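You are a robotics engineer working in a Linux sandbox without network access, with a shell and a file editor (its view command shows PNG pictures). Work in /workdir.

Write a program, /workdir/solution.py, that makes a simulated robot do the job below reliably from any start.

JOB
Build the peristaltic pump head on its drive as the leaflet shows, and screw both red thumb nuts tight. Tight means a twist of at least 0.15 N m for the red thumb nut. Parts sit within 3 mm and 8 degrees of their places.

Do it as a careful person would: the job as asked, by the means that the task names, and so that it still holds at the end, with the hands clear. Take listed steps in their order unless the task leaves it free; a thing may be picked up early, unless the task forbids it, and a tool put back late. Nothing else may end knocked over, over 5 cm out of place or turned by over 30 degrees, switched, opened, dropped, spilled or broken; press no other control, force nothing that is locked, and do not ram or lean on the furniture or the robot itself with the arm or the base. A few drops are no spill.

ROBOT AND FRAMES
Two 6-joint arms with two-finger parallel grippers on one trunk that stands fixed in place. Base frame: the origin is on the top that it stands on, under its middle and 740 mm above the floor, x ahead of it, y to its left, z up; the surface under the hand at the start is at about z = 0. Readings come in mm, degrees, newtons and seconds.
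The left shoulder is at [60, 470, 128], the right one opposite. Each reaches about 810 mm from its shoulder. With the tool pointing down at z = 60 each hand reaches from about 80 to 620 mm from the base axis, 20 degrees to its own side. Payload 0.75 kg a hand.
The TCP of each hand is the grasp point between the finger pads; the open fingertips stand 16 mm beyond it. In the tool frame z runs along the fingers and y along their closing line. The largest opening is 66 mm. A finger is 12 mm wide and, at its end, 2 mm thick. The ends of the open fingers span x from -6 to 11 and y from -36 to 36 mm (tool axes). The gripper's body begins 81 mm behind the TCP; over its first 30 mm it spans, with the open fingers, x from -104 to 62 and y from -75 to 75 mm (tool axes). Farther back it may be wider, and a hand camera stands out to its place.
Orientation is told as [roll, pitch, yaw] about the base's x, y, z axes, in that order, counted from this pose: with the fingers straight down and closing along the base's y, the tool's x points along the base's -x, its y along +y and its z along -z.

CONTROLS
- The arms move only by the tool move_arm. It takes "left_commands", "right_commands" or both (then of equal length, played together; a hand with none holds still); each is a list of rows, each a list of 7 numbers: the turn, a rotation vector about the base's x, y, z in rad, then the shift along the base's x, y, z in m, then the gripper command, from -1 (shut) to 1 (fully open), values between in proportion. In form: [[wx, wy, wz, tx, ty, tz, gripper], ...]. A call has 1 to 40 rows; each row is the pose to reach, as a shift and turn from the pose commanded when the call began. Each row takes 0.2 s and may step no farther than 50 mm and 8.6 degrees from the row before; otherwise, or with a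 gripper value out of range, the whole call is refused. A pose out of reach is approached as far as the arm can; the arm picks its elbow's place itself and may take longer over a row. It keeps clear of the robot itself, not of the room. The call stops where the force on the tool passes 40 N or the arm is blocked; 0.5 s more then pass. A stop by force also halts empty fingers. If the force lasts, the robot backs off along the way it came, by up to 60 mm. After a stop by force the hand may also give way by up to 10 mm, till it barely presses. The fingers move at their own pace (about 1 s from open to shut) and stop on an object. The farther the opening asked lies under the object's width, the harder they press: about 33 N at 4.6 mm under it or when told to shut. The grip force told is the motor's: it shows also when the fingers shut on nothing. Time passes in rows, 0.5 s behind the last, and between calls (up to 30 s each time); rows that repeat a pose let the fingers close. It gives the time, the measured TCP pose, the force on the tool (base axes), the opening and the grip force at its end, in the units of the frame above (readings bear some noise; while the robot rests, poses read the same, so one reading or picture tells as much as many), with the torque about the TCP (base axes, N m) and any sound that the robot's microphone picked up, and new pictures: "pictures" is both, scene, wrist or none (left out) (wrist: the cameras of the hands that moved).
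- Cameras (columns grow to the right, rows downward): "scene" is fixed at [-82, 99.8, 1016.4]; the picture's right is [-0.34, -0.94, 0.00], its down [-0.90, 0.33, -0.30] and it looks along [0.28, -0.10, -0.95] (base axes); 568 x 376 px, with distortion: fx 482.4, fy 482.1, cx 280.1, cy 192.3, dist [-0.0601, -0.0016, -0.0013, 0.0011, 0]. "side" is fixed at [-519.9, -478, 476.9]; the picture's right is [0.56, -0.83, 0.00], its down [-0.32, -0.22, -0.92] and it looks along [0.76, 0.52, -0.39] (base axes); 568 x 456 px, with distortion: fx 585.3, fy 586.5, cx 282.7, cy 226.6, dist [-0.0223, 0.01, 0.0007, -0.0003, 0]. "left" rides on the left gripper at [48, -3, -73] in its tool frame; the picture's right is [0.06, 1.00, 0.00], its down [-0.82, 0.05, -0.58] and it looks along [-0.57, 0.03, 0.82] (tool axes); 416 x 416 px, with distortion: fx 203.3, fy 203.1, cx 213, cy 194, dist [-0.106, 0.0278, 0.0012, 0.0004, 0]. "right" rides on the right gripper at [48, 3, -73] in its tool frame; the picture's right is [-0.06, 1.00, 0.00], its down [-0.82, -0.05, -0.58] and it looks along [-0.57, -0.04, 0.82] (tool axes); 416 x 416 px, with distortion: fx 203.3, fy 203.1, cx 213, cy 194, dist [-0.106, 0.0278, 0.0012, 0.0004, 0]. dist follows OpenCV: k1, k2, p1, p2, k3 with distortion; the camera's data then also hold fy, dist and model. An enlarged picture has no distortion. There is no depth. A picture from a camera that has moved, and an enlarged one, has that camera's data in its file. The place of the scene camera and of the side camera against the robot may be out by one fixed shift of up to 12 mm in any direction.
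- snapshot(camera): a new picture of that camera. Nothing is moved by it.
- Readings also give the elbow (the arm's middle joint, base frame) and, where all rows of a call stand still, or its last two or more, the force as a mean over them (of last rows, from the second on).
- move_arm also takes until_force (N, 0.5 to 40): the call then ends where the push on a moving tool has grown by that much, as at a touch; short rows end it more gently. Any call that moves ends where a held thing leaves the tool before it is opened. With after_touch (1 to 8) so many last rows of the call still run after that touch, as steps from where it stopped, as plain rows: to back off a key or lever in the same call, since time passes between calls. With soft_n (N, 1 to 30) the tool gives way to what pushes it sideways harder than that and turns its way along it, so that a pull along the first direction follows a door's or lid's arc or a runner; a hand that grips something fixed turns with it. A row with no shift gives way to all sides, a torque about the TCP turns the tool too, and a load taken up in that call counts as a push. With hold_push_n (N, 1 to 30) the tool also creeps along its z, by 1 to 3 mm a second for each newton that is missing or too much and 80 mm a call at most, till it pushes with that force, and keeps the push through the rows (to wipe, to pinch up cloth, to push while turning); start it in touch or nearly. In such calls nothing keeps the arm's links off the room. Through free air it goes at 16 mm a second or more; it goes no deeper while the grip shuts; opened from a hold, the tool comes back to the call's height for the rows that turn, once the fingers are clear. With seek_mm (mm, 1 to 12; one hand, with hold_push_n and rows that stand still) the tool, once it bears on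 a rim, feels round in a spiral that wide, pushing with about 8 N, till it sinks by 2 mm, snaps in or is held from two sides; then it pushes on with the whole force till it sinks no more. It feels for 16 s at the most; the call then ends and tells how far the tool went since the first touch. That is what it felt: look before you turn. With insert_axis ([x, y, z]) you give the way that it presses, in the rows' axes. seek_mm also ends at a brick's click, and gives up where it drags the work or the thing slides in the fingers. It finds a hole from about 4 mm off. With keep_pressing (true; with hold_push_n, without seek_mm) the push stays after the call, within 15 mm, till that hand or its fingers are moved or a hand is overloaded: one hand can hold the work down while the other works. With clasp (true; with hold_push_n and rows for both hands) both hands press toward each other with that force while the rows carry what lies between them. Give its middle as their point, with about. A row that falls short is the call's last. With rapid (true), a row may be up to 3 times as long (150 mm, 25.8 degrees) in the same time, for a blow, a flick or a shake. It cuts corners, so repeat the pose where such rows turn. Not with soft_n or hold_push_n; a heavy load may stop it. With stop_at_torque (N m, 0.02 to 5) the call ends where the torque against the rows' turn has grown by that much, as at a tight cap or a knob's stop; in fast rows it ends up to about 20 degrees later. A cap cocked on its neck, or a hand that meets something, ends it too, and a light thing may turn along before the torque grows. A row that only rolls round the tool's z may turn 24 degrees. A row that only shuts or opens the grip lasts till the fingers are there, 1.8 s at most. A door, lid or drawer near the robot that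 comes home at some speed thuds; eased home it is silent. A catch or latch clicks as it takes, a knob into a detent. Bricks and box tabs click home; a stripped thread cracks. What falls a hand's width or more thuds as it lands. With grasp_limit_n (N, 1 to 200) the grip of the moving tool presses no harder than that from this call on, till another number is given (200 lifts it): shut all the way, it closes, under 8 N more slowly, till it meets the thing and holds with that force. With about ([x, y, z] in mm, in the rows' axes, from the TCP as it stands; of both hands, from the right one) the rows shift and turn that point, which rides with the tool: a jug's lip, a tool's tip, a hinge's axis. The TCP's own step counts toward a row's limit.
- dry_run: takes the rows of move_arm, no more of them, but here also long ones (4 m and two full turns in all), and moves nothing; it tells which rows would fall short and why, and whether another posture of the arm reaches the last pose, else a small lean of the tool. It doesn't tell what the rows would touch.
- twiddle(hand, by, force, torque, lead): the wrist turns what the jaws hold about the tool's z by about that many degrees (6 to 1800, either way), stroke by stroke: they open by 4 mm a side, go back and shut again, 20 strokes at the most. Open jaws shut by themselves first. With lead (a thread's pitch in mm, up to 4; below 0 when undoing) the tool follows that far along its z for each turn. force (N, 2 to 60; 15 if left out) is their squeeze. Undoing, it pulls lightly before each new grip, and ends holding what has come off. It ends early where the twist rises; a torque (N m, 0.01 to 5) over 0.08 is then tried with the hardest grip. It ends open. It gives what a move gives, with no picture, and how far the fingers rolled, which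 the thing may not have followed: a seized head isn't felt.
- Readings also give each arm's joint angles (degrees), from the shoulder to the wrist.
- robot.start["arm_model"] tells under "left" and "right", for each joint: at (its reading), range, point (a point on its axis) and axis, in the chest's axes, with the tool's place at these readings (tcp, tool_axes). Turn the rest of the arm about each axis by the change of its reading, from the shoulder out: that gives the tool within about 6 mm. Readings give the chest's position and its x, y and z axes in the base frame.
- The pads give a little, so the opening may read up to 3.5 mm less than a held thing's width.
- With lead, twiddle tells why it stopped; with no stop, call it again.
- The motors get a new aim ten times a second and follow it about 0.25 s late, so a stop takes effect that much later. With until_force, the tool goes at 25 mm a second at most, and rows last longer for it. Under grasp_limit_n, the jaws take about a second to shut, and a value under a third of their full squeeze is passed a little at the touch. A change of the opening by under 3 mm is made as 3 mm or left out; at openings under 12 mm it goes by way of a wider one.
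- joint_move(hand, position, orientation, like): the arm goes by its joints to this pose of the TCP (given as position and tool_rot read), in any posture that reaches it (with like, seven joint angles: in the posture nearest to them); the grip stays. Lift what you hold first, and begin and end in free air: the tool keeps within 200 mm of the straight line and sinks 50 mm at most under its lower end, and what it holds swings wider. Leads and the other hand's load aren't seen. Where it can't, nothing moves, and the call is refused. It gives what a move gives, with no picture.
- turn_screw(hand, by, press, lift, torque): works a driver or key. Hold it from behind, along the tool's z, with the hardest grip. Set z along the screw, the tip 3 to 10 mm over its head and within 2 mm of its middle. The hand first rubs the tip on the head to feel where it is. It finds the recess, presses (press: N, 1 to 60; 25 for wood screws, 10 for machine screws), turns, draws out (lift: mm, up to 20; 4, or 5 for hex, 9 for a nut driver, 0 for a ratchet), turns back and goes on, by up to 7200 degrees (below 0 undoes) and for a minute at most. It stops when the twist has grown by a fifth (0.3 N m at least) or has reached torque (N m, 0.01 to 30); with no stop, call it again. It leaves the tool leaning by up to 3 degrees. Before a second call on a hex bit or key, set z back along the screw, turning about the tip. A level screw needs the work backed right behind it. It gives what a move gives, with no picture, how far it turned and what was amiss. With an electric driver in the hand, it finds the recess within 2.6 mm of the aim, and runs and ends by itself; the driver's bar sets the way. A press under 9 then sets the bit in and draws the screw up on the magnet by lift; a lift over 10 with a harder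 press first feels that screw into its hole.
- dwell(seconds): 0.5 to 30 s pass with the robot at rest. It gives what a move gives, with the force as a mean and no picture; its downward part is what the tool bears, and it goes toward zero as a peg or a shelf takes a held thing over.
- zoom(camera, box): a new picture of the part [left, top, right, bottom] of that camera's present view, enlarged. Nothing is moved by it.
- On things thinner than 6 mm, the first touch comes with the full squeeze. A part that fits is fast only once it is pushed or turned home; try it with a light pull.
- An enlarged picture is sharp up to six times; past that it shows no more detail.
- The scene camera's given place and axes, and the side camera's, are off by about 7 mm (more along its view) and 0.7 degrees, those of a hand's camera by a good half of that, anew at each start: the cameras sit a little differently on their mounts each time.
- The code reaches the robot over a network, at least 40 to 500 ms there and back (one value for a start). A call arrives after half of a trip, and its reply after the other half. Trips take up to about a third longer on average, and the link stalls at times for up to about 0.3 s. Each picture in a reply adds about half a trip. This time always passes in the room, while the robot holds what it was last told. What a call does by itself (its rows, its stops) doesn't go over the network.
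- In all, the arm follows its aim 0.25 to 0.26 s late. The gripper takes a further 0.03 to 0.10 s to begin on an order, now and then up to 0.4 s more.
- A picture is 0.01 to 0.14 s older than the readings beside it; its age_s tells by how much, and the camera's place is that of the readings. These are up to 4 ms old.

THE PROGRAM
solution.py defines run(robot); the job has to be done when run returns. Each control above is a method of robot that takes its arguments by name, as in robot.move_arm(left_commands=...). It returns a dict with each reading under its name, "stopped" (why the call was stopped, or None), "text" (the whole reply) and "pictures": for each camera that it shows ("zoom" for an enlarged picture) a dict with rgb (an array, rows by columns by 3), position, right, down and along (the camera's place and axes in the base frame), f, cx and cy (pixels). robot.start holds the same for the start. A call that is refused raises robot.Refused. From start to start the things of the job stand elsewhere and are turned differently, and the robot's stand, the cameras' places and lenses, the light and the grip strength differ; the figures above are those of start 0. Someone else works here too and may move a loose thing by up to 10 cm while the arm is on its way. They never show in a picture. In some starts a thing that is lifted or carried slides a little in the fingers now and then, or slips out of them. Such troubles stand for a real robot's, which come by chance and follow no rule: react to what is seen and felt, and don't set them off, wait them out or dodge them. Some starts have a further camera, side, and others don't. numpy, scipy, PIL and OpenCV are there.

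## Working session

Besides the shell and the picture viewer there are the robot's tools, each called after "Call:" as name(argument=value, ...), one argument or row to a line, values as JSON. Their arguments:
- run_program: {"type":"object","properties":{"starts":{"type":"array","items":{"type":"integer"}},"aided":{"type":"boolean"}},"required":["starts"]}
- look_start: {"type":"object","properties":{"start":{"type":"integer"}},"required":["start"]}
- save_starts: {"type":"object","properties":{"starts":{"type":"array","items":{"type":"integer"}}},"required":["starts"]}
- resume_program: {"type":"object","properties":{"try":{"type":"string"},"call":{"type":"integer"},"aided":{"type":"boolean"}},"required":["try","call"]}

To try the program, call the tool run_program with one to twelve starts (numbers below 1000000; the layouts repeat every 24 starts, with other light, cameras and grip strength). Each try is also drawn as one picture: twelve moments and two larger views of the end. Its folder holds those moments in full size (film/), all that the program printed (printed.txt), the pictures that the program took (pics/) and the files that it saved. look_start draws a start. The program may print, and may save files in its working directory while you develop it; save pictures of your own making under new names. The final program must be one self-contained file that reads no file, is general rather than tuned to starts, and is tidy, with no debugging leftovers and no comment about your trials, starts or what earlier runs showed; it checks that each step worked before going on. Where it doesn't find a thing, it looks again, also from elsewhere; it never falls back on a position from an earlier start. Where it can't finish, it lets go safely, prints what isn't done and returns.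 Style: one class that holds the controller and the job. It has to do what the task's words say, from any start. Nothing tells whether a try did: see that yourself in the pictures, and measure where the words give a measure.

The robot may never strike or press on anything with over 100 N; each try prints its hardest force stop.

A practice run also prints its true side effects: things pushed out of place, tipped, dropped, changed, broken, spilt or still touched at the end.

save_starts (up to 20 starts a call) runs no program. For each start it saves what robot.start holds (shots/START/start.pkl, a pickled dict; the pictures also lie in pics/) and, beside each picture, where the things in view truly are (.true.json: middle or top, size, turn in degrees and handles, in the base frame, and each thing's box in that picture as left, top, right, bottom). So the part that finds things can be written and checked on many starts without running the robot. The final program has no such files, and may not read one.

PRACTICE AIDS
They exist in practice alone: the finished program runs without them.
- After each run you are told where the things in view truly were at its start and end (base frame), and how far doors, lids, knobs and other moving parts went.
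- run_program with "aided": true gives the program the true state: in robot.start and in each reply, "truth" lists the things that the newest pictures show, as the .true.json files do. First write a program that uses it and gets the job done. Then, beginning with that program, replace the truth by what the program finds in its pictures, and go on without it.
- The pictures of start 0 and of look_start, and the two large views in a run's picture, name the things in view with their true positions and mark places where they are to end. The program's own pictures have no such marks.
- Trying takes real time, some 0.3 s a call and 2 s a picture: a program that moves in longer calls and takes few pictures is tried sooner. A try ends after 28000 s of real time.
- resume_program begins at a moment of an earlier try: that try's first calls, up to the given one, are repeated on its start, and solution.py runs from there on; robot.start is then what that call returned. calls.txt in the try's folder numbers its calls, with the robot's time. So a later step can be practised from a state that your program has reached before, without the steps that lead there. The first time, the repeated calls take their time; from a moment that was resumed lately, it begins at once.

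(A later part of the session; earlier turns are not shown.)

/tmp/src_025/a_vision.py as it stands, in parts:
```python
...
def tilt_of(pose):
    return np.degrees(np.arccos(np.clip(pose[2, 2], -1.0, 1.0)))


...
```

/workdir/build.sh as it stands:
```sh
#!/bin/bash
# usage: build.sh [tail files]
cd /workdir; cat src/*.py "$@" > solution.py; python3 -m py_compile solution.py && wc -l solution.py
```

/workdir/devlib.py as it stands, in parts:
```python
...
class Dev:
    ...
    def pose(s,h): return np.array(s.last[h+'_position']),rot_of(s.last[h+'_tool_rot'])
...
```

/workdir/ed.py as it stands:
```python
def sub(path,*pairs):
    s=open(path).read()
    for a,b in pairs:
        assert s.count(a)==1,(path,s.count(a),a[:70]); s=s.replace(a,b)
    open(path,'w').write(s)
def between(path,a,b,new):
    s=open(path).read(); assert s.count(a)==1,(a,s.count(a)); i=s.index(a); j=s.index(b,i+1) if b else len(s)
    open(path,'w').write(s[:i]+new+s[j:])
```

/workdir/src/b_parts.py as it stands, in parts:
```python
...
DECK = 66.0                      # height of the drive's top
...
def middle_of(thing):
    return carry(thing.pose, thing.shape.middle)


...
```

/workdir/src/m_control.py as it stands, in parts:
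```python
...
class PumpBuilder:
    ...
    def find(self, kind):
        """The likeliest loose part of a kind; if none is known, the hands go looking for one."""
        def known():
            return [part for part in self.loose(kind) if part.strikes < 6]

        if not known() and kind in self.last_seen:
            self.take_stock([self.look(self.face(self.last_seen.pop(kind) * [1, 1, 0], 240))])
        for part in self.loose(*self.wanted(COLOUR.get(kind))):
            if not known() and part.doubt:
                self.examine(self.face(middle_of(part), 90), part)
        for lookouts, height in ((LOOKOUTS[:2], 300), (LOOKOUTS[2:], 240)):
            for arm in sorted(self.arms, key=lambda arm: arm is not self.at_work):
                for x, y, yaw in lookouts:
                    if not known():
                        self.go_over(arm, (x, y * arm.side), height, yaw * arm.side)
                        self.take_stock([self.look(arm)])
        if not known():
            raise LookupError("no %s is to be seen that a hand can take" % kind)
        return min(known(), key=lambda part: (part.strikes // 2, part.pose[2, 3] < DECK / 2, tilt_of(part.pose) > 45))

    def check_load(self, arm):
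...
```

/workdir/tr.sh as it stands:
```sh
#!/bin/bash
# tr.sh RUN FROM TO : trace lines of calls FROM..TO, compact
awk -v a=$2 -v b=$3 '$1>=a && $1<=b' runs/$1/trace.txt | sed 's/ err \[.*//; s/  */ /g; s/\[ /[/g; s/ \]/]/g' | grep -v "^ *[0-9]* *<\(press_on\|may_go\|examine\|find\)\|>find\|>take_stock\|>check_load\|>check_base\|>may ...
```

```bash
cd /workdir && ./tr.sh 034_start219 0 45 170 | head -90
```

```text
 0 >work
 0 >build
 0 CHECKPOINT 339
 0 >fit_part nut
 0 >fetch nut [[240.5 -9.1 91.5]]
 0 >way_for nut[79.2 -2.6 -0.8] [[240.5 -9.1 91.5]]
 0 >stages nut[79.2 -2.6 -0.8] [[240.5 -9.1 91.5]]
 0 <stages <generator object PumpBuilder.stages at 0x7f9d9a6333d0>
 0 <way_for .
 0 >take nut[79.2 -2.6 -0.8] .
 0 >travel L [87.9 -2.5 65.] 30.4
 2 mv 37 went [-88.6 7. -79.] off [0. 1. 0.8 -0.1 -0.1 -0.4] F [1.2 -2.6 2.4] w 29.9 j-83 M0.01 
 2 >examine L nut[79.2 -2.6 -0.8]
 3 fit nut* 0.78/121 at [79.6 -3.2 -0.9] yaw -0.2 tilt 0.8 d [0.4 -0.6 -0.1 -0.6 -0.5 -0.2]
 3 >review L [79.5 -3.1 6.1] nut[79.6 -3.2 -0.9]
 4 fit mast 1.00/40 at [2.5 -2.6 1.1] yaw 0.0 tilt 0.1 d [0.6 -0.4 -0.4 0. 0. 0.]
 5 >settle L [84.9 -2.7 44.2] 1.0
 6 mv 3 went [-3.7 -1.1 -21.6] off [-0.7 0.2 0.1 0.3 0.2 -0.3] F [0.1 -2.1 1.7] w 29.9 j-83 M-0.05 
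 6 >press_on L [82.2 -3. 20.4] 14
 7 mv 6 went [-0.2 -4. -15.3] off [1.8 -3.6 8.6 -0.8 -0.2 0.6] F [-0.1 0.1 12.7] w 29.9 j-84 M0.33 14 
 8 mv 3 went [0.6 0.6 -0.6] off [2.4 -2.9 8. -0.7 -0.5 0.3] F [0.6 -3.3 13.3] w 29.9 j-84 M0.22 14 
 9 mv 3 went [0.2 0.3 -0.1] off [2.6 -2.6 7.9 -0.7 -0.6 0.2] F [-0.5 -3.6 14.5] w 29.9 j-84 M0.24 14 
 10 mv 3 went [0. -0. -0.1] off [2.6 -2.6 7.8 -0.7 -0.6 0.1] F [-0.5 -0.5 14.1] w 29.9 j-84 M0.25 14 
 11 mv 4 went [2.4 6.6 33.] off [-0.1 3.6 -3.9 0.9 0.4 -0.7] F [-0.2 0.3 -4.8] w 29.9 j-83 M0.00 
 11 >fetch nut [[240.5 -9.1 91.5]]
 11 >way_for nut[79.6 -3.2 -0.9] [[240.5 -9.1 91.5]]
 11 >stages nut[79.6 -3.2 -0.9] [[240.5 -9.1 91.5]]
 11 <stages <generator object PumpBuilder.stages at 0x7f9d9a6333d0>
 11 <way_for .
 11 >take nut[79.6 -3.2 -0.9] .
 11 >travel R [87.3 -2.5 65.1] 30.4
 11 >park L
 11 >travel L [200. 360. 300.] 66.0
 12 mv 19 went [114.2 363. 235.1] off [1.4 4.1 -3.8 0.7 -0.3 0.1] F [0.2 -1.2 -4.2] w 65.9 j5 M0.00 
 13 mv 21 went [-110.2 361.1 -241.] off [2.2 2.5 -5.4 0.4 0.9 -0.1] F [1.1 1.4 3.2] w 29.9 j81 M0.00 
 13 >examine R nut[79.6 -3.2 -0.9]
 14 fit nut* 0.78/121 at [78.1 -2.4 0.1] yaw -0.2 tilt 0.4 d [-1.5 0.8 1. -0.3 -0.3 -0.1]
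 14 >review R [78.1 -2.3 7.1] nut[78.1 -2.4 0.1]
 15 fit mast 1.00/40 at [1.3 -1.2 1.1] yaw 0.0 tilt 0.1 d [-1.3 1.3 0. -0. -0. -0.]
 16 >settle R [83.6 -2.2 45.2] 1.0
 17 mv 2 went [-2. 0.5 -18.4] off [3.8 2.6 -3.9 0.1 0.5 -0.] F [0. 2.5 3.3] w 29.9 j81 M0.02 
 18 mv 1 went [-3.9 -1.3 1.] off [-0.2 1.2 -2.7 0.1 0.1 -0.1] F [1. 7.8 -2.3] w 29.9 j81 M-0.03 
 19 mv 1 went [-0.1 -0.7 1.3] off [-0.2 0.5 -1.4 0.2 0.2 -0.] F [1. 8.5 -1.6] w 29.9 j81 M-0.03 
 19 >press_on R [80.8 -2.3 21.4] 14
 20 mv 6 went [1.2 0.4 -14.7] off [3.8 1.1 7.6 0.2 -0.4 -0.3] F [0.6 -2.8 1.7] w 29.9 j82 M-0.03 14 w 7 (right hand): the force on the tool changed by as muc
 21 mv 3 went [0.3 1.4 -0.3] off [4.1 2.5 7.2 0.6 -0.5 -0.7] F [-0.6 -1.3 0.5] w 29.9 j82 M-0.04 14 w 4 (right hand): the force on the tool changed by as muc
 22 mv 4 went [-0.3 -3.6 34.6] off [-1.5 -1.3 -2.9 -0.4 -0.1 0.1] F [0.8 -3.1 -4.7] w 29.9 j82 M-0.04 
 22 >fetch nut [[240.5 -9.1 91.5]]
 22 >way_for nut[78.1 -2.4 0.1] [[240.5 -9.1 91.5]]
 22 >stages nut[78.1 -2.4 0.1] [[240.5 -9.1 91.5]]
 22 <stages <generator object PumpBuilder.stages at 0x7f9d9a6333d0>
 22 <way_for .
 22 >take nut[78.1 -2.4 0.1] .
 22 >travel R [83. -0.7 66.4] 30.4
 23 mv 16 went [-0.7 3.1 0.5] off [1. 0.4 -2.7 -0.6 0.1 0.1] F [0.5 -1.9 1.8] w 29.9 j69 M-0.05 
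 23 >examine R nut[78.1 -2.4 0.1]
 24 fit nut* 0.79/124 at [78. -2.3 0.2] yaw -0.3 tilt 0.4 d [-0.1 0.1 0.1 -0.2 -0.4 -0.1]
 24 >review R [78. -2.2 7.2] nut[78. -2.3 0.2]
 25 fit mast 0.97/36 at [1.1 -1.4 0.9] yaw 0.0 tilt 0.1 d [-0.2 -0.2 -0.2 -0. 0. 0.]
 26 >settle R [81.5 -1.1 45.6] 1.0
 27 mv 3 went [-1.7 -1. -20.7] off [0.7 -0.1 -2.6 -0.6 0.1 0.1] F [0.3 0.7 2.1] w 29.9 j69 M0.02 
 28 mv 1 went [-0.5 -1.1 1.6] off [0.2 -1.3 -0.9 0.3 -0.1 0.1] F [1.2 8.4 -0.5] w 29.9 j70 M0.00 
 29 mv 1 went [-1.3 -0.1 0.3] off [-1.1 -1.3 -0.7 -0.1 -0. 0.1] F [0.3 2. -2.3] w 29.9 j70 M0.05 
 30 mv 1 went [0.1 0.8 0.] off [-1. -0.5 -0.7 -0.1 0.1 0.1] F [-0.5 0.2 -0.3] w 29.9 j70 M0.01 
 31 mv 1 went [0.5 0.5 0.2] off [-0.5 0. -0.5 0.1 0.1 -0.1] F [0. -6.5 -1.8] w 29.9 j70 M0.02 
 31 >press_on R [80.1 -1.6 21.6] 14
 32 mv 6 went [-2.6 -0.3 -21.] off [-1.7 0.2 2.5 0. -0.1 0.1] F [-0.7 2.6 4.4] w 29.9 j70 M-0.11 14 
 33 mv 1 went [-0.2 -0.1 -0.4] off [-1.9 0.1 2.1 0. -0.1 0.1] F [-2.1 3.6 5.9] w 29.9 j70 M-0.08 14 
 34 mv 1 went [-0.1 -0.1 -0.9] off [-2. -0. 1.2 0. 0. 0.1] F [-3.4 -2.3 6.2] w 29.9 j70 M-0.05 14 
 34 >settle R [80.1 -1.6 21.6] 1.5
 35 mv 1 went [-0.1 0.3 -0.1] off [-2.1 0.3 1. 0.1 0.1 0.] F [-3.4 4.8 12.3] w 30.2 j70 M-0.15 
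 36 mv 1 went [0. 0.1 0.] off [-2.1 0.4 1. 0.1 0.1 0.] F [-4.4 0.3 11.9] w 30.2 j70 M-0.13 
 37 mv 1 went [0. 0. 0.] off [-2.1 0.4 1. 0.1 0.1 0.] F [-4.3 -0.2 11.9] w 30.2 j70 M-0.12 
 38 mv 1 went [-0. 0. -0.] off [-2.1 0.4 1. 0.1 0.1 0.] F [-4.8 1.1 11.8] w 30.2 j70 M-0.07 
 39 mv 1 went [0. 0. 0.] off [-2. 0.4 1. 0.2 0.1 0.] F [-5.8 2.9 12.9] w 30.2 j70 M-0.08 
 40 mv 1 went [-0. 0. 0.1] off [-2. 0.4 1.1 0.1 0.1 0.] F [-5.7 -1.2 12.4] w 30.2 j70 M-0.22 
 41 mv 1 went [1.5 0.3 -0.7] off [1.5 0.3 -0.7 -0. -0.3 0.1] F [-4.1 -3.2 7.8] w 18.4 j70 M-0.03 
 42 mv 3 went [4. -1.1 26.2] off [3.4 -0.4 -3.4 -0.1 -0.1 -0.3] F [-0.2 -1.8 -3.2] w 18.4 j70 M0.00 
 43 fit nut 0.95/94 at [-0.5 -0.1 23.] yaw -10.0 tilt 177.0 d [0.7 -0. 0.5 -0.1 1. -0.1]
 43 >mount R drive with cassette[176.5 -9.4 -0.4] [[0. 64. 92.]]
 43 >travel R [241.3 -8.8 138.7] None
 44 mv 21 went [160.8 -8.6 92.2] off [3. -1.8 1.7 0.6 -0.3 -0.4] F [2. 4.9 1.9] w 18.4 j68 M-0.01 
 44 >line_up R drive with cassette[176.5 -9.4 -0.4] [0. 64. 92.] 14.2
 45 fit nut 0.96/95 at [-0.2 -0.1 22.8] yaw -9.5 tilt 177.5 d [0.3 0. -0.2 -0. 0.6 -0.]
```

```bash
cd /workdir && export OMP_NUM_THREADS=1 && cat > /tmp/e.py <<'EOF'
from ed import *
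sub('src/m_control.py',('''        return min(known(), key=lambda part: (part.strikes // 2, part.pose[2, 3] < DECK / 2, tilt_of(part.pose) > 45))
''','''        return min(known(), key=lambda part: (part.strikes // 2, part.pose[2, 3] < DECK / 2, tilt_of(part.pose) > 45,
                                              np.linalg.norm(middle_of(part) - middle_of(self.drive))))
'''))
EOF
PYTHONPATH=. python3 /tmp/e.py; ./build.sh devtail.py
```

```text
2009 solution.py
```

Call:
run_program(
  starts=[216,222,223,225,227,228,229,232,233,234,237,243],
)

```text
start 216: the program ran to its end; ended at 770 s after 460 calls; force stops 0; side effects: none; picture: runs/035_start216/film.png
truly, at the start (base frame, mm): pump drive middle [170.0, 34.0, 58.0], turned 133.0 degrees; rotor middle [100.0, -216.0, 16.0], turned -48.0 degrees; rotor plate middle [183.0, -220.0, 22.0], turned -82.0 degrees; roller middle [9.0, -228.0, 10.0], turned 84.0 degrees; roller middle [322.0, -139.0, 10.0], turned -126.0 degrees; roller middle [207.0, -308.0, 10.0], turned 178.0 degrees; roller middle [26.0, -78.0, 10.0], turned 92.0 degrees; tube cassette middle [273.0, 300.0, 13.0], turned -115.0 degrees; red thumb nut middle [10.0, 186.0, 7.0], turned 55.0 degrees; red thumb nut middle [252.0, 199.0, 7.0], turned -87.0 degrees; pump head leaflet middle [491.0, 84.0, 133.0], turned -96.0 degrees; rotor rest middle [177.0, -176.0, 9.0], turned -82.0 degrees
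truly, at the end (base frame, mm): pump drive middle [165.0, 36.0, 58.0], turned 130.0 degrees; rotor middle [175.0, 45.0, 85.0], turned 130.0 degrees; rotor plate middle [175.0, 45.0, 99.0], turned -50.0 degrees; roller middle [192.0, 58.0, 85.0], turned 15.0 degrees; roller middle [159.0, 32.0, 85.0], turned -128.0 degrees; roller middle [162.0, 61.0, 85.0], turned -101.0 degrees; roller middle [189.0, 29.0, 85.0], turned 102.0 degrees; tube cassette middle [165.0, 36.0, 79.0], turned 130.0 degrees; red thumb nut middle [176.0, 44.0, 110.0], turned 123.0 degrees; red thumb nut middle [126.0, 4.0, 99.0], turned -117.0 degrees; rotor rest middle [177.0, -176.0, 9.0], turned -82.0 degrees
done 9

start 222: the program ran to its end; ended at 873 s after 530 calls; force stops 0; side effects: none; picture: runs/035_start222/film.png
truly, at the start (base frame, mm): pump drive middle [267.0, 118.0, 58.0], turned -4.0 degrees; rotor middle [15.0, -217.0, 16.0], turned -6.0 degrees; rotor plate middle [163.0, -254.0, 22.0], turned -93.0 degrees; roller middle [119.0, -15.0, 10.0], turned -84.0 degrees; roller middle [112.0, 145.0, 10.0], turned 178.0 degrees; roller middle [239.0, -95.0, 10.0], turned -169.0 degrees; roller middle [284.0, -31.0, 10.0], turned 40.0 degrees; tube cassette middle [133.0, 308.0, 13.0], turned 73.0 degrees; red thumb nut middle [20.0, 308.0, 7.0], turned -103.0 degrees; red thumb nut middle [53.0, 166.0, 7.0], turned -110.0 degrees; pump head leaflet middle [464.0, 8.0, 133.0], turned -90.0 degrees; rotor rest middle [165.0, -210.0, 9.0], turned -93.0 degrees
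truly, at the end (base frame, mm): pump drive middle [267.0, 119.0, 58.0], turned -4.0 degrees; rotor middle [266.0, 105.0, 85.0], turned -6.0 degrees; rotor plate middle [266.0, 105.0, 99.0], turned 84.0 degrees; roller middle [245.0, 107.0, 85.0], turned -46.0 degrees; roller middle [287.0, 102.0, 85.0], turned 126.0 degrees; roller middle [264.0, 84.0, 85.0], turned -88.0 degrees; tube cassette middle [267.0, 118.0, 79.0], turned -4.0 degrees; red thumb nut middle [266.0, 105.0, 110.0], turned 88.0 degrees; red thumb nut middle [270.0, 169.0, 99.0], turned 164.0 degrees; rotor rest middle [165.0, -210.0, 9.0], turned -93.0 degrees
done 9

start 223: the program ran to its end; ended at 639 s after 458 calls; force stops 0; side effects: none; picture: runs/035_start223/film.png
truly, at the start (base frame, mm): pump drive middle [194.0, 60.0, 58.0], turned -90.0 degrees; rotor middle [36.0, -147.0, 16.0], turned -16.0 degrees; rotor plate middle [200.0, -210.0, 22.0], turned -88.0 degrees; roller middle [131.0, -48.0, 10.0], turned 167.0 degrees; roller middle [117.0, -291.0, 10.0], turned 79.0 degrees; roller middle [285.0, -80.0, 10.0], turned -177.0 degrees; roller middle [253.0, -290.0, 10.0], turned -171.0 degrees; tube cassette middle [164.0, 275.0, 13.0], turned -136.0 degrees; red thumb nut middle [53.0, 310.0, 7.0], turned 111.0 degrees; red thumb nut middle [126.0, -85.0, 7.0], turned 79.0 degrees; pump head leaflet middle [442.0, -37.0, 133.0], turned -89.0 degrees; rotor rest middle [198.0, -166.0, 9.0], turned -88.0 degrees
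truly, at the end (base frame, mm): pump drive middle [196.0, 63.0, 58.0], turned -87.0 degrees; rotor middle [182.0, 62.0, 85.0], turned -88.0 degrees; rotor plate middle [182.0, 62.0, 99.0], turned -87.0 degrees; roller middle [181.0, 83.0, 85.0], turned 169.0 degrees; roller middle [203.0, 63.0, 85.0], turned 156.0 degrees; roller middle [183.0, 41.0, 85.0], turned -114.0 degrees; roller middle [161.0, 61.0, 85.0], turned -34.0 degrees; tube cassette middle [196.0, 63.0, 79.0], turned -88.0 degrees; red thumb nut middle [182.0, 62.0, 110.0], turned 19.0 degrees; red thumb nut middle [246.0, 65.0, 99.0], turned -2.0 degrees; rotor rest middle [198.0, -166.0, 9.0], turned -88.0 degrees
done 9

start 225: the program ran to its end; ended at 1048 s after 534 calls; force stops 0; side effects: none; picture: runs/035_start225/film.png
truly, at the start (base frame, mm): pump drive middle [214.0, 60.0, 58.0], turned 124.0 degrees; rotor middle [190.0, -161.0, 16.0], turned -4.0 degrees; rotor plate middle [274.0, -227.0, 22.0], turned -84.0 degrees; roller middle [92.0, -249.0, 10.0], turned 167.0 degrees; roller middle [238.0, -331.0, 10.0], turned -111.0 degrees; roller middle [85.0, -179.0, 10.0], turned -103.0 degrees; roller middle [131.0, -122.0, 10.0], turned -155.0 degrees; tube cassette middle [120.0, 270.0, 13.0], turned -82.0 degrees; red thumb nut middle [231.0, 291.0, 7.0], turned -58.0 degrees; red thumb nut middle [-9.0, 160.0, 7.0], turned 116.0 degrees; pump head leaflet middle [453.0, 100.0, 133.0], turned -85.0 degrees; rotor rest middle [269.0, -183.0, 9.0], turned -84.0 degrees
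truly, at the end (base frame, mm): pump drive middle [212.0, 62.0, 58.0], turned 124.0 degrees; rotor middle [224.0, 70.0, 85.0], turned -56.0 degrees; rotor plate middle [224.0, 70.0, 99.0], turned -56.0 degrees; roller middle [241.0, 81.0, 85.0], turned -145.0 degrees; roller middle [212.0, 87.0, 85.0], turned -60.0 degrees; roller middle [235.0, 53.0, 85.0], turned 95.0 degrees; roller middle [206.0, 58.0, 85.0], turned -161.0 degrees; tube cassette middle [213.0, 62.0, 79.0], turned 124.0 degrees; red thumb nut middle [170.0, 35.0, 99.0], turned -115.0 degrees; red thumb nut middle [224.0, 70.0, 110.0], turned -136.0 degrees; rotor rest middle [269.0, -183.0, 9.0], turned -84.0 degrees; pump head leaflet middle [453.0, 100.0, 133.0], turned -85.0 degrees
done 9

start 227: the program ran to its end; ended at 734 s after 496 calls; force stops 0; side effects: none; picture: runs/035_start227/film.png
truly, at the start (base frame, mm): pump drive middle [190.0, 75.0, 58.0], turned 0.0 degrees; rotor middle [-17.0, -157.0, 16.0], turned 179.0 degrees; rotor plate middle [253.0, -218.0, 22.0], turned -103.0 degrees; roller middle [108.0, -148.0, 10.0], turned -52.0 degrees; roller middle [130.0, -55.0, 10.0], turned 82.0 degrees; roller middle [298.0, -324.0, 10.0], turned 179.0 degrees; roller middle [2.0, -253.0, 10.0], turned 94.0 degrees; tube cassette middle [99.0, 281.0, 13.0], turned -172.0 degrees; red thumb nut middle [188.0, 189.0, 7.0], turned 32.0 degrees; red thumb nut middle [297.0, 315.0, 7.0], turned -158.0 degrees; rotor rest middle [263.0, -175.0, 9.0], turned -103.0 degrees; pump head leaflet middle [463.0, 137.0, 133.0], turned -89.0 degrees
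truly, at the end (base frame, mm): pump drive middle [190.0, 75.0, 58.0], turned 1.0 degrees; rotor middle [190.0, 61.0, 85.0], turned 2.0 degrees; rotor plate middle [190.0, 61.0, 99.0], turned -88.0 degrees; roller middle [191.0, 40.0, 85.0], turned 11.0 degrees; roller middle [211.0, 61.0, 85.0], turned 0.0 degrees; roller middle [189.0, 81.0, 85.0], turned -118.0 degrees; roller middle [169.0, 60.0, 85.0], turned 175.0 degrees; tube cassette middle [190.0, 74.0, 79.0], turned 1.0 degrees; red thumb nut middle [190.0, 125.0, 99.0], turned 13.0 degrees; red thumb nut middle [190.0, 61.0, 110.0], turned 57.0 degrees; rotor rest middle [263.0, -175.0, 9.0], turned -103.0 degrees; pump head leaflet middle [463.0, 137.0, 133.0], turned -89.0 degrees
done 9

start 228: the program ran to its end; ended at 960 s after 558 calls; force stops 0; side effects: none; picture: runs/035_start228/film.png
truly, at the start (base frame, mm): pump drive middle [192.0, -48.0, 58.0], turned -10.0 degrees; rotor middle [107.0, -285.0, 16.0], turned -17.0 degrees; rotor plate middle [253.0, -352.0, 22.0], turned -79.0 degrees; roller middle [23.0, -116.0, 10.0], turned 14.0 degrees; roller middle [119.0, 117.0, 10.0], turned 21.0 degrees; roller middle [42.0, -183.0, 10.0], turned -95.0 degrees; roller middle [177.0, -162.0, 10.0], turned 78.0 degrees; tube cassette middle [265.0, 205.0, 13.0], turned -124.0 degrees; red thumb nut middle [153.0, 345.0, 7.0], turned 77.0 degrees; red thumb nut middle [115.0, 236.0, 7.0], turned 45.0 degrees; pump head leaflet middle [497.0, -65.0, 133.0], turned -93.0 degrees; rotor rest middle [245.0, -309.0, 9.0], turned -79.0 degrees
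truly, at the end (base frame, mm): pump drive middle [192.0, -48.0, 58.0], turned -10.0 degrees; rotor middle [189.0, -62.0, 85.0], turned -10.0 degrees; rotor plate middle [189.0, -62.0, 99.0], turned -10.0 degrees; roller middle [210.0, -66.0, 85.0], turned 123.0 degrees; roller middle [193.0, -42.0, 85.0], turned -86.0 degrees; roller middle [169.0, -58.0, 85.0], turned 133.0 degrees; roller middle [186.0, -82.0, 85.0], turned 52.0 degrees; tube cassette middle [192.0, -49.0, 79.0], turned -10.0 degrees; red thumb nut middle [189.0, -62.0, 110.0], turned 155.0 degrees; red thumb nut middle [201.0, 1.0, 99.0], turned 25.0 degrees; rotor rest middle [245.0, -309.0, 9.0], turned -79.0 degrees
done 9

start 229: the program ran to its end; ended at 820 s after 473 calls; force stops 0; side effects: none; picture: runs/035_start229/film.png
truly, at the start (base frame, mm): pump drive middle [266.0, 106.0, 58.0], turned 16.0 degrees; rotor middle [162.0, -317.0, 16.0], turned 9.0 degrees; rotor plate middle [90.0, -171.0, 22.0], turned -91.0 degrees; roller middle [82.0, -314.0, 10.0], turned 135.0 degrees; roller middle [100.0, 135.0, 10.0], turned 6.0 degrees; roller middle [190.0, -115.0, 10.0], turned -3.0 degrees; roller middle [206.0, -26.0, 10.0], turned -53.0 degrees; tube cassette middle [217.0, 313.0, 13.0], turned 75.0 degrees; red thumb nut middle [116.0, 199.0, 7.0], turned -48.0 degrees; red thumb nut middle [90.0, 97.0, 7.0], turned 166.0 degrees; pump head leaflet middle [500.0, 74.0, 133.0], turned -86.0 degrees; rotor rest middle [90.0, -127.0, 9.0], turned -91.0 degrees
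truly, at the end (base frame, mm): pump drive middle [265.0, 107.0, 58.0], turned 16.0 degrees; rotor middle [269.0, 94.0, 85.0], turned 13.0 degrees; rotor plate middle [270.0, 94.0, 99.0], turned -77.0 degrees; roller middle [249.0, 89.0, 85.0], turned -150.0 degrees; roller middle [265.0, 114.0, 85.0], turned -58.0 degrees; roller middle [289.0, 99.0, 85.0], turned -49.0 degrees; roller middle [274.0, 74.0, 85.0], turned -24.0 degrees; tube cassette middle [265.0, 107.0, 79.0], turned 16.0 degrees; red thumb nut middle [252.0, 155.0, 99.0], turned -43.0 degrees; red thumb nut middle [269.0, 94.0, 110.0], turned 94.0 degrees; rotor rest middle [90.0, -127.0, 9.0], turned -91.0 degrees
done 9

start 232: the program ran to its end; ended at 769 s after 482 calls; force stops 0; side effects: none; picture: runs/035_start232/film.png
truly, at the start (base frame, mm): pump drive middle [235.0, 24.0, 58.0], turned -179.0 degrees; rotor middle [51.0, -260.0, 16.0], turned -49.0 degrees; rotor plate middle [218.0, -225.0, 22.0], turned -109.0 degrees; roller middle [1.0, -138.0, 10.0], turned -121.0 degrees; roller middle [6.0, 162.0, 10.0], turned -62.0 degrees; roller middle [120.0, 22.0, 10.0], turned -19.0 degrees; roller middle [58.0, -95.0, 10.0], turned -17.0 degrees; tube cassette middle [194.0, 219.0, 13.0], turned 151.0 degrees; red thumb nut middle [294.0, 396.0, 7.0], turned -59.0 degrees; red thumb nut middle [29.0, 220.0, 7.0], turned 94.0 degrees; pump head leaflet middle [443.0, -10.0, 133.0], turned -90.0 degrees; rotor rest middle [232.0, -183.0, 9.0], turned -109.0 degrees
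truly, at the end (base frame, mm): pump drive middle [235.0, 25.0, 58.0], turned -179.0 degrees; rotor middle [235.0, 39.0, 85.0], turned -178.0 degrees; rotor plate middle [235.0, 39.0, 99.0], turned -178.0 degrees; roller middle [234.0, 60.0, 85.0], turned -133.0 degrees; roller middle [214.0, 38.0, 85.0], turned -59.0 degrees; roller middle [256.0, 40.0, 85.0], turned 149.0 degrees; roller middle [236.0, 18.0, 85.0], turned 91.0 degrees; tube cassette middle [235.0, 26.0, 79.0], turned -179.0 degrees; red thumb nut middle [236.0, -25.0, 99.0], turned -155.0 degrees; red thumb nut middle [235.0, 39.0, 110.0], turned 88.0 degrees; rotor rest middle [232.0, -183.0, 9.0], turned -109.0 degrees
done 9

start 233: the program ran to its end; ended at 804 s after 506 calls; force stops 0; side effects: none; picture: runs/035_start233/film.png
truly, at the start (base frame, mm): pump drive middle [234.0, 60.0, 58.0], turned 88.0 degrees; rotor middle [24.0, -229.0, 16.0], turned 144.0 degrees; rotor plate middle [177.0, -230.0, 22.0], turned -83.0 degrees; roller middle [250.0, -73.0, 10.0], turned 94.0 degrees; roller middle [35.0, -306.0, 10.0], turned 54.0 degrees; roller middle [73.0, 87.0, 10.0], turned 149.0 degrees; roller middle [120.0, -39.0, 10.0], turned 123.0 degrees; tube cassette middle [102.0, 230.0, 13.0], turned 95.0 degrees; red thumb nut middle [254.0, 240.0, 7.0], turned -43.0 degrees; red thumb nut middle [211.0, 305.0, 7.0], turned -179.0 degrees; pump head leaflet middle [441.0, 24.0, 133.0], turned -93.0 degrees; rotor rest middle [172.0, -187.0, 9.0], turned -83.0 degrees
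truly, at the end (base frame, mm): pump drive middle [232.0, 62.0, 58.0], turned 87.0 degrees; rotor middle [246.0, 62.0, 85.0], turned -3.0 degrees; rotor plate middle [246.0, 61.0, 99.0], turned -93.0 degrees; roller middle [267.0, 60.0, 85.0], turned -90.0 degrees; roller middle [225.0, 63.0, 85.0], turned 120.0 degrees; roller middle [245.0, 41.0, 85.0], turned 53.0 degrees; roller middle [247.0, 83.0, 85.0], turned 66.0 degrees; tube cassette middle [233.0, 62.0, 79.0], turned 87.0 degrees; red thumb nut middle [182.0, 65.0, 99.0], turned -31.0 degrees; red thumb nut middle [246.0, 62.0, 110.0], turned 133.0 degrees; rotor rest middle [172.0, -187.0, 9.0], turned -83.0 degrees
done 9

start 234: the program ran to its end; ended at 797 s after 480 calls; force stops 0; side effects: none; picture: runs/035_start234/film.png
truly, at the start (base frame, mm): pump drive middle [267.0, 123.0, 58.0], turned -4.0 degrees; rotor middle [289.0, -95.0, 16.0], turned -134.0 degrees; rotor plate middle [191.0, -127.0, 22.0], turned -76.0 degrees; roller middle [156.0, 58.0, 10.0], turned -113.0 degrees; roller middle [95.0, -241.0, 10.0], turned -42.0 degrees; roller middle [64.0, -120.0, 10.0], turned 179.0 degrees; roller middle [82.0, -172.0, 10.0], turned 14.0 degrees; tube cassette middle [60.0, 171.0, 13.0], turned 9.0 degrees; red thumb nut middle [18.0, 277.0, 7.0], turned 3.0 degrees; red thumb nut middle [248.0, 327.0, 7.0], turned -2.0 degrees; pump head leaflet middle [459.0, 65.0, 133.0], turned -89.0 degrees; rotor rest middle [181.0, -84.0, 9.0], turned -76.0 degrees
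truly, at the end (base frame, mm): pump drive middle [267.0, 125.0, 58.0], turned -3.0 degrees; rotor middle [266.0, 110.0, 85.0], turned 87.0 degrees; rotor plate middle [267.0, 110.0, 99.0], turned -93.0 degrees; roller middle [265.0, 90.0, 85.0], turned 154.0 degrees; roller middle [287.0, 109.0, 85.0], turned 59.0 degrees; roller middle [267.0, 131.0, 85.0], turned 176.0 degrees; roller middle [246.0, 112.0, 85.0], turned 131.0 degrees; tube cassette middle [267.0, 124.0, 79.0], turned -3.0 degrees; red thumb nut middle [266.0, 111.0, 110.0], turned 121.0 degrees; red thumb nut middle [269.0, 175.0, 99.0], turned -72.0 degrees; rotor rest middle [181.0, -84.0, 9.0], turned -76.0 degrees; pump head leaflet middle [459.0, 65.0, 133.0], turned -89.0 degrees
done 9

start 237: the program ran to its end; ended at 679 s after 444 calls; force stops 0; side effects: none; picture: runs/035_start237/film.png
truly, at the start (base frame, mm): pump drive middle [231.0, 56.0, 58.0], turned 164.0 degrees; rotor middle [34.0, -171.0, 16.0], turned -24.0 degrees; rotor plate middle [284.0, -227.0, 22.0], turned -102.0 degrees; roller middle [115.0, -16.0, 10.0], turned -95.0 degrees; roller middle [113.0, 74.0, 10.0], turned -177.0 degrees; roller middle [13.0, -233.0, 10.0], turned 87.0 degrees; roller middle [149.0, -89.0, 10.0], turned -42.0 degrees; tube cassette middle [207.0, 295.0, 13.0], turned 61.0 degrees; red thumb nut middle [96.0, 225.0, 7.0], turned 52.0 degrees; red thumb nut middle [-9.0, 242.0, 7.0], turned -78.0 degrees; pump head leaflet middle [487.0, -3.0, 133.0], turned -87.0 degrees; rotor rest middle [293.0, -184.0, 9.0], turned -102.0 degrees
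truly, at the end (base frame, mm): pump drive middle [231.0, 57.0, 58.0], turned 164.0 degrees; rotor middle [235.0, 70.0, 85.0], turned 74.0 degrees; rotor plate middle [235.0, 71.0, 99.0], turned -107.0 degrees; roller middle [241.0, 90.0, 85.0], turned -53.0 degrees; roller middle [229.0, 50.0, 85.0], turned 76.0 degrees; roller middle [215.0, 76.0, 85.0], turned -170.0 degrees; roller middle [255.0, 64.0, 85.0], turned -89.0 degrees; tube cassette middle [231.0, 57.0, 79.0], turned 164.0 degrees; red thumb nut middle [216.0, 9.0, 99.0], turned 44.0 degrees; red thumb nut middle [235.0, 70.0, 110.0], turned -51.0 degrees; rotor rest middle [293.0, -184.0, 9.0], turned -102.0 degrees
done 9

start 243: the program ran to its end; ended at 893 s after 533 calls; force stops 0; side effects: none; picture: runs/035_start243/film.png
truly, at the start (base frame, mm): pump drive middle [190.0, -8.0, 58.0], turned -91.0 degrees; rotor middle [-39.0, -278.0, 16.0], turned -98.0 degrees; rotor plate middle [204.0, -237.0, 22.0], turned -105.0 degrees; roller middle [-82.0, -62.0, 10.0], turned 116.0 degrees; roller middle [119.0, -237.0, 10.0], turned -113.0 degrees; roller middle [17.0, -77.0, 10.0], turned 163.0 degrees; roller middle [98.0, -279.0, 10.0], turned -123.0 degrees; tube cassette middle [147.0, 216.0, 13.0], turned 133.0 degrees; red thumb nut middle [78.0, -2.0, 7.0], turned -156.0 degrees; red thumb nut middle [-54.0, 141.0, 7.0], turned 25.0 degrees; rotor rest middle [215.0, -195.0, 9.0], turned -105.0 degrees; pump head leaflet middle [451.0, -55.0, 133.0], turned -86.0 degrees
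truly, at the end (base frame, mm): pump drive middle [191.0, -6.0, 58.0], turned -90.0 degrees; rotor middle [177.0, -6.0, 85.0], turned 179.0 degrees; rotor plate middle [177.0, -6.0, 99.0], turned -1.0 degrees; roller middle [156.0, -6.0, 85.0], turned 134.0 degrees; roller middle [177.0, 15.0, 85.0], turned -130.0 degrees; roller middle [198.0, -6.0, 85.0], turned -123.0 degrees; roller middle [177.0, -27.0, 85.0], turned -154.0 degrees; tube cassette middle [191.0, -6.0, 79.0], turned -90.0 degrees; red thumb nut middle [177.0, -7.0, 110.0], turned -63.0 degrees; red thumb nut middle [241.0, -6.0, 99.0], turned -74.0 degrees; rotor rest middle [215.0, -195.0, 9.0], turned -105.0 degrees; pump head leaflet middle [451.0, -55.0, 133.0], turned -86.0 degrees
done 9
```

```bash
cd /workdir
for r in runs/035_*; do echo -n "${r#runs/} "; awk '/>tighten/{printf " | "} /<stroke/{if($3!="[]")printf "%s",""} />stroke/{s=1;m=0} s&&/ mv /{for(i=1;i<=NF;i++) if($i ~ /^M-?[0-9]/){v=substr($i,2)+0; if(v>0.185) printf "%.2f ",v}} /<stroke/{s=0}' $r/trace.txt; echo "  $(grep -c '>take ' $r/trace.txt) takes, $(grep -c '>set_down' $r/trace.txt) staged, $(grep -c '<insert False' $r/trace.txt) ins.fail, $(grep -c '<inspect False' $r/trace.txt) insp.fail $(tail -1 $r/trace.txt)"; done
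```

```text
035_start216  | 0.23 0.26 0.31  | 0.30 0.29   9 takes, 0 staged, 1 ins.fail, 0 insp.fail 460 cpu 66
035_start222  | 0.22 0.23 0.24 0.26 0.29 0.22 0.19  | 0.21 0.19 0.25 0.27 0.19 0.23 0.25 0.24 0.25 0.21   11 takes, 1 staged, 1 ins.fail, 0 insp.fail 530 cpu 99
035_start223  | 0.27 0.32  | 0.23 0.28 0.29   9 takes, 0 staged, 0 ins.fail, 0 insp.fail 458 cpu 74
035_start225  | 0.25 0.34 0.33  | 0.24 0.42 0.32   13 takes, 3 staged, 0 ins.fail, 0 insp.fail 534 cpu 334
035_start227  | 0.26 0.19 0.27  | 0.27 0.31   10 takes, 0 staged, 0 ins.fail, 0 insp.fail 496 cpu 85
035_start228  | 0.26 0.27  | 0.21 0.20 0.23 0.36 0.35   11 takes, 1 staged, 1 ins.fail, 0 insp.fail 558 cpu 86
035_start229  | 0.24 0.30 0.33  | 0.19 0.19 0.33 0.32   10 takes, 1 staged, 0 ins.fail, 0 insp.fail 473 cpu 129
035_start232  | 0.26 0.35  | 0.21 0.27 0.20 0.21 0.21 0.35   13 takes, 0 staged, 0 ins.fail, 0 insp.fail 482 cpu 89
035_start233  | 0.28 0.26 0.20 0.28 0.24 0.22  | 0.20 0.23 0.23 0.26 0.27 0.22   11 takes, 1 staged, 0 ins.fail, 0 insp.fail 506 cpu 134
035_start234  | 0.26 0.25 0.30  | 0.20 0.28 0.25 0.29   12 takes, 2 staged, 0 ins.fail, 0 insp.fail 480 cpu 237
035_start237  | 0.26 0.30  | 0.23 0.30 0.26 0.22 0.19 0.24 0.32 0.26   10 takes, 1 staged, 0 ins.fail, 0 insp.fail 444 cpu 135
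035_start243  | 0.20 0.23 0.22 0.30 0.33  | 0.23 0.28 0.32   13 takes, 0 staged, 0 ins.fail, 0 insp.fail 533 cpu 138
```

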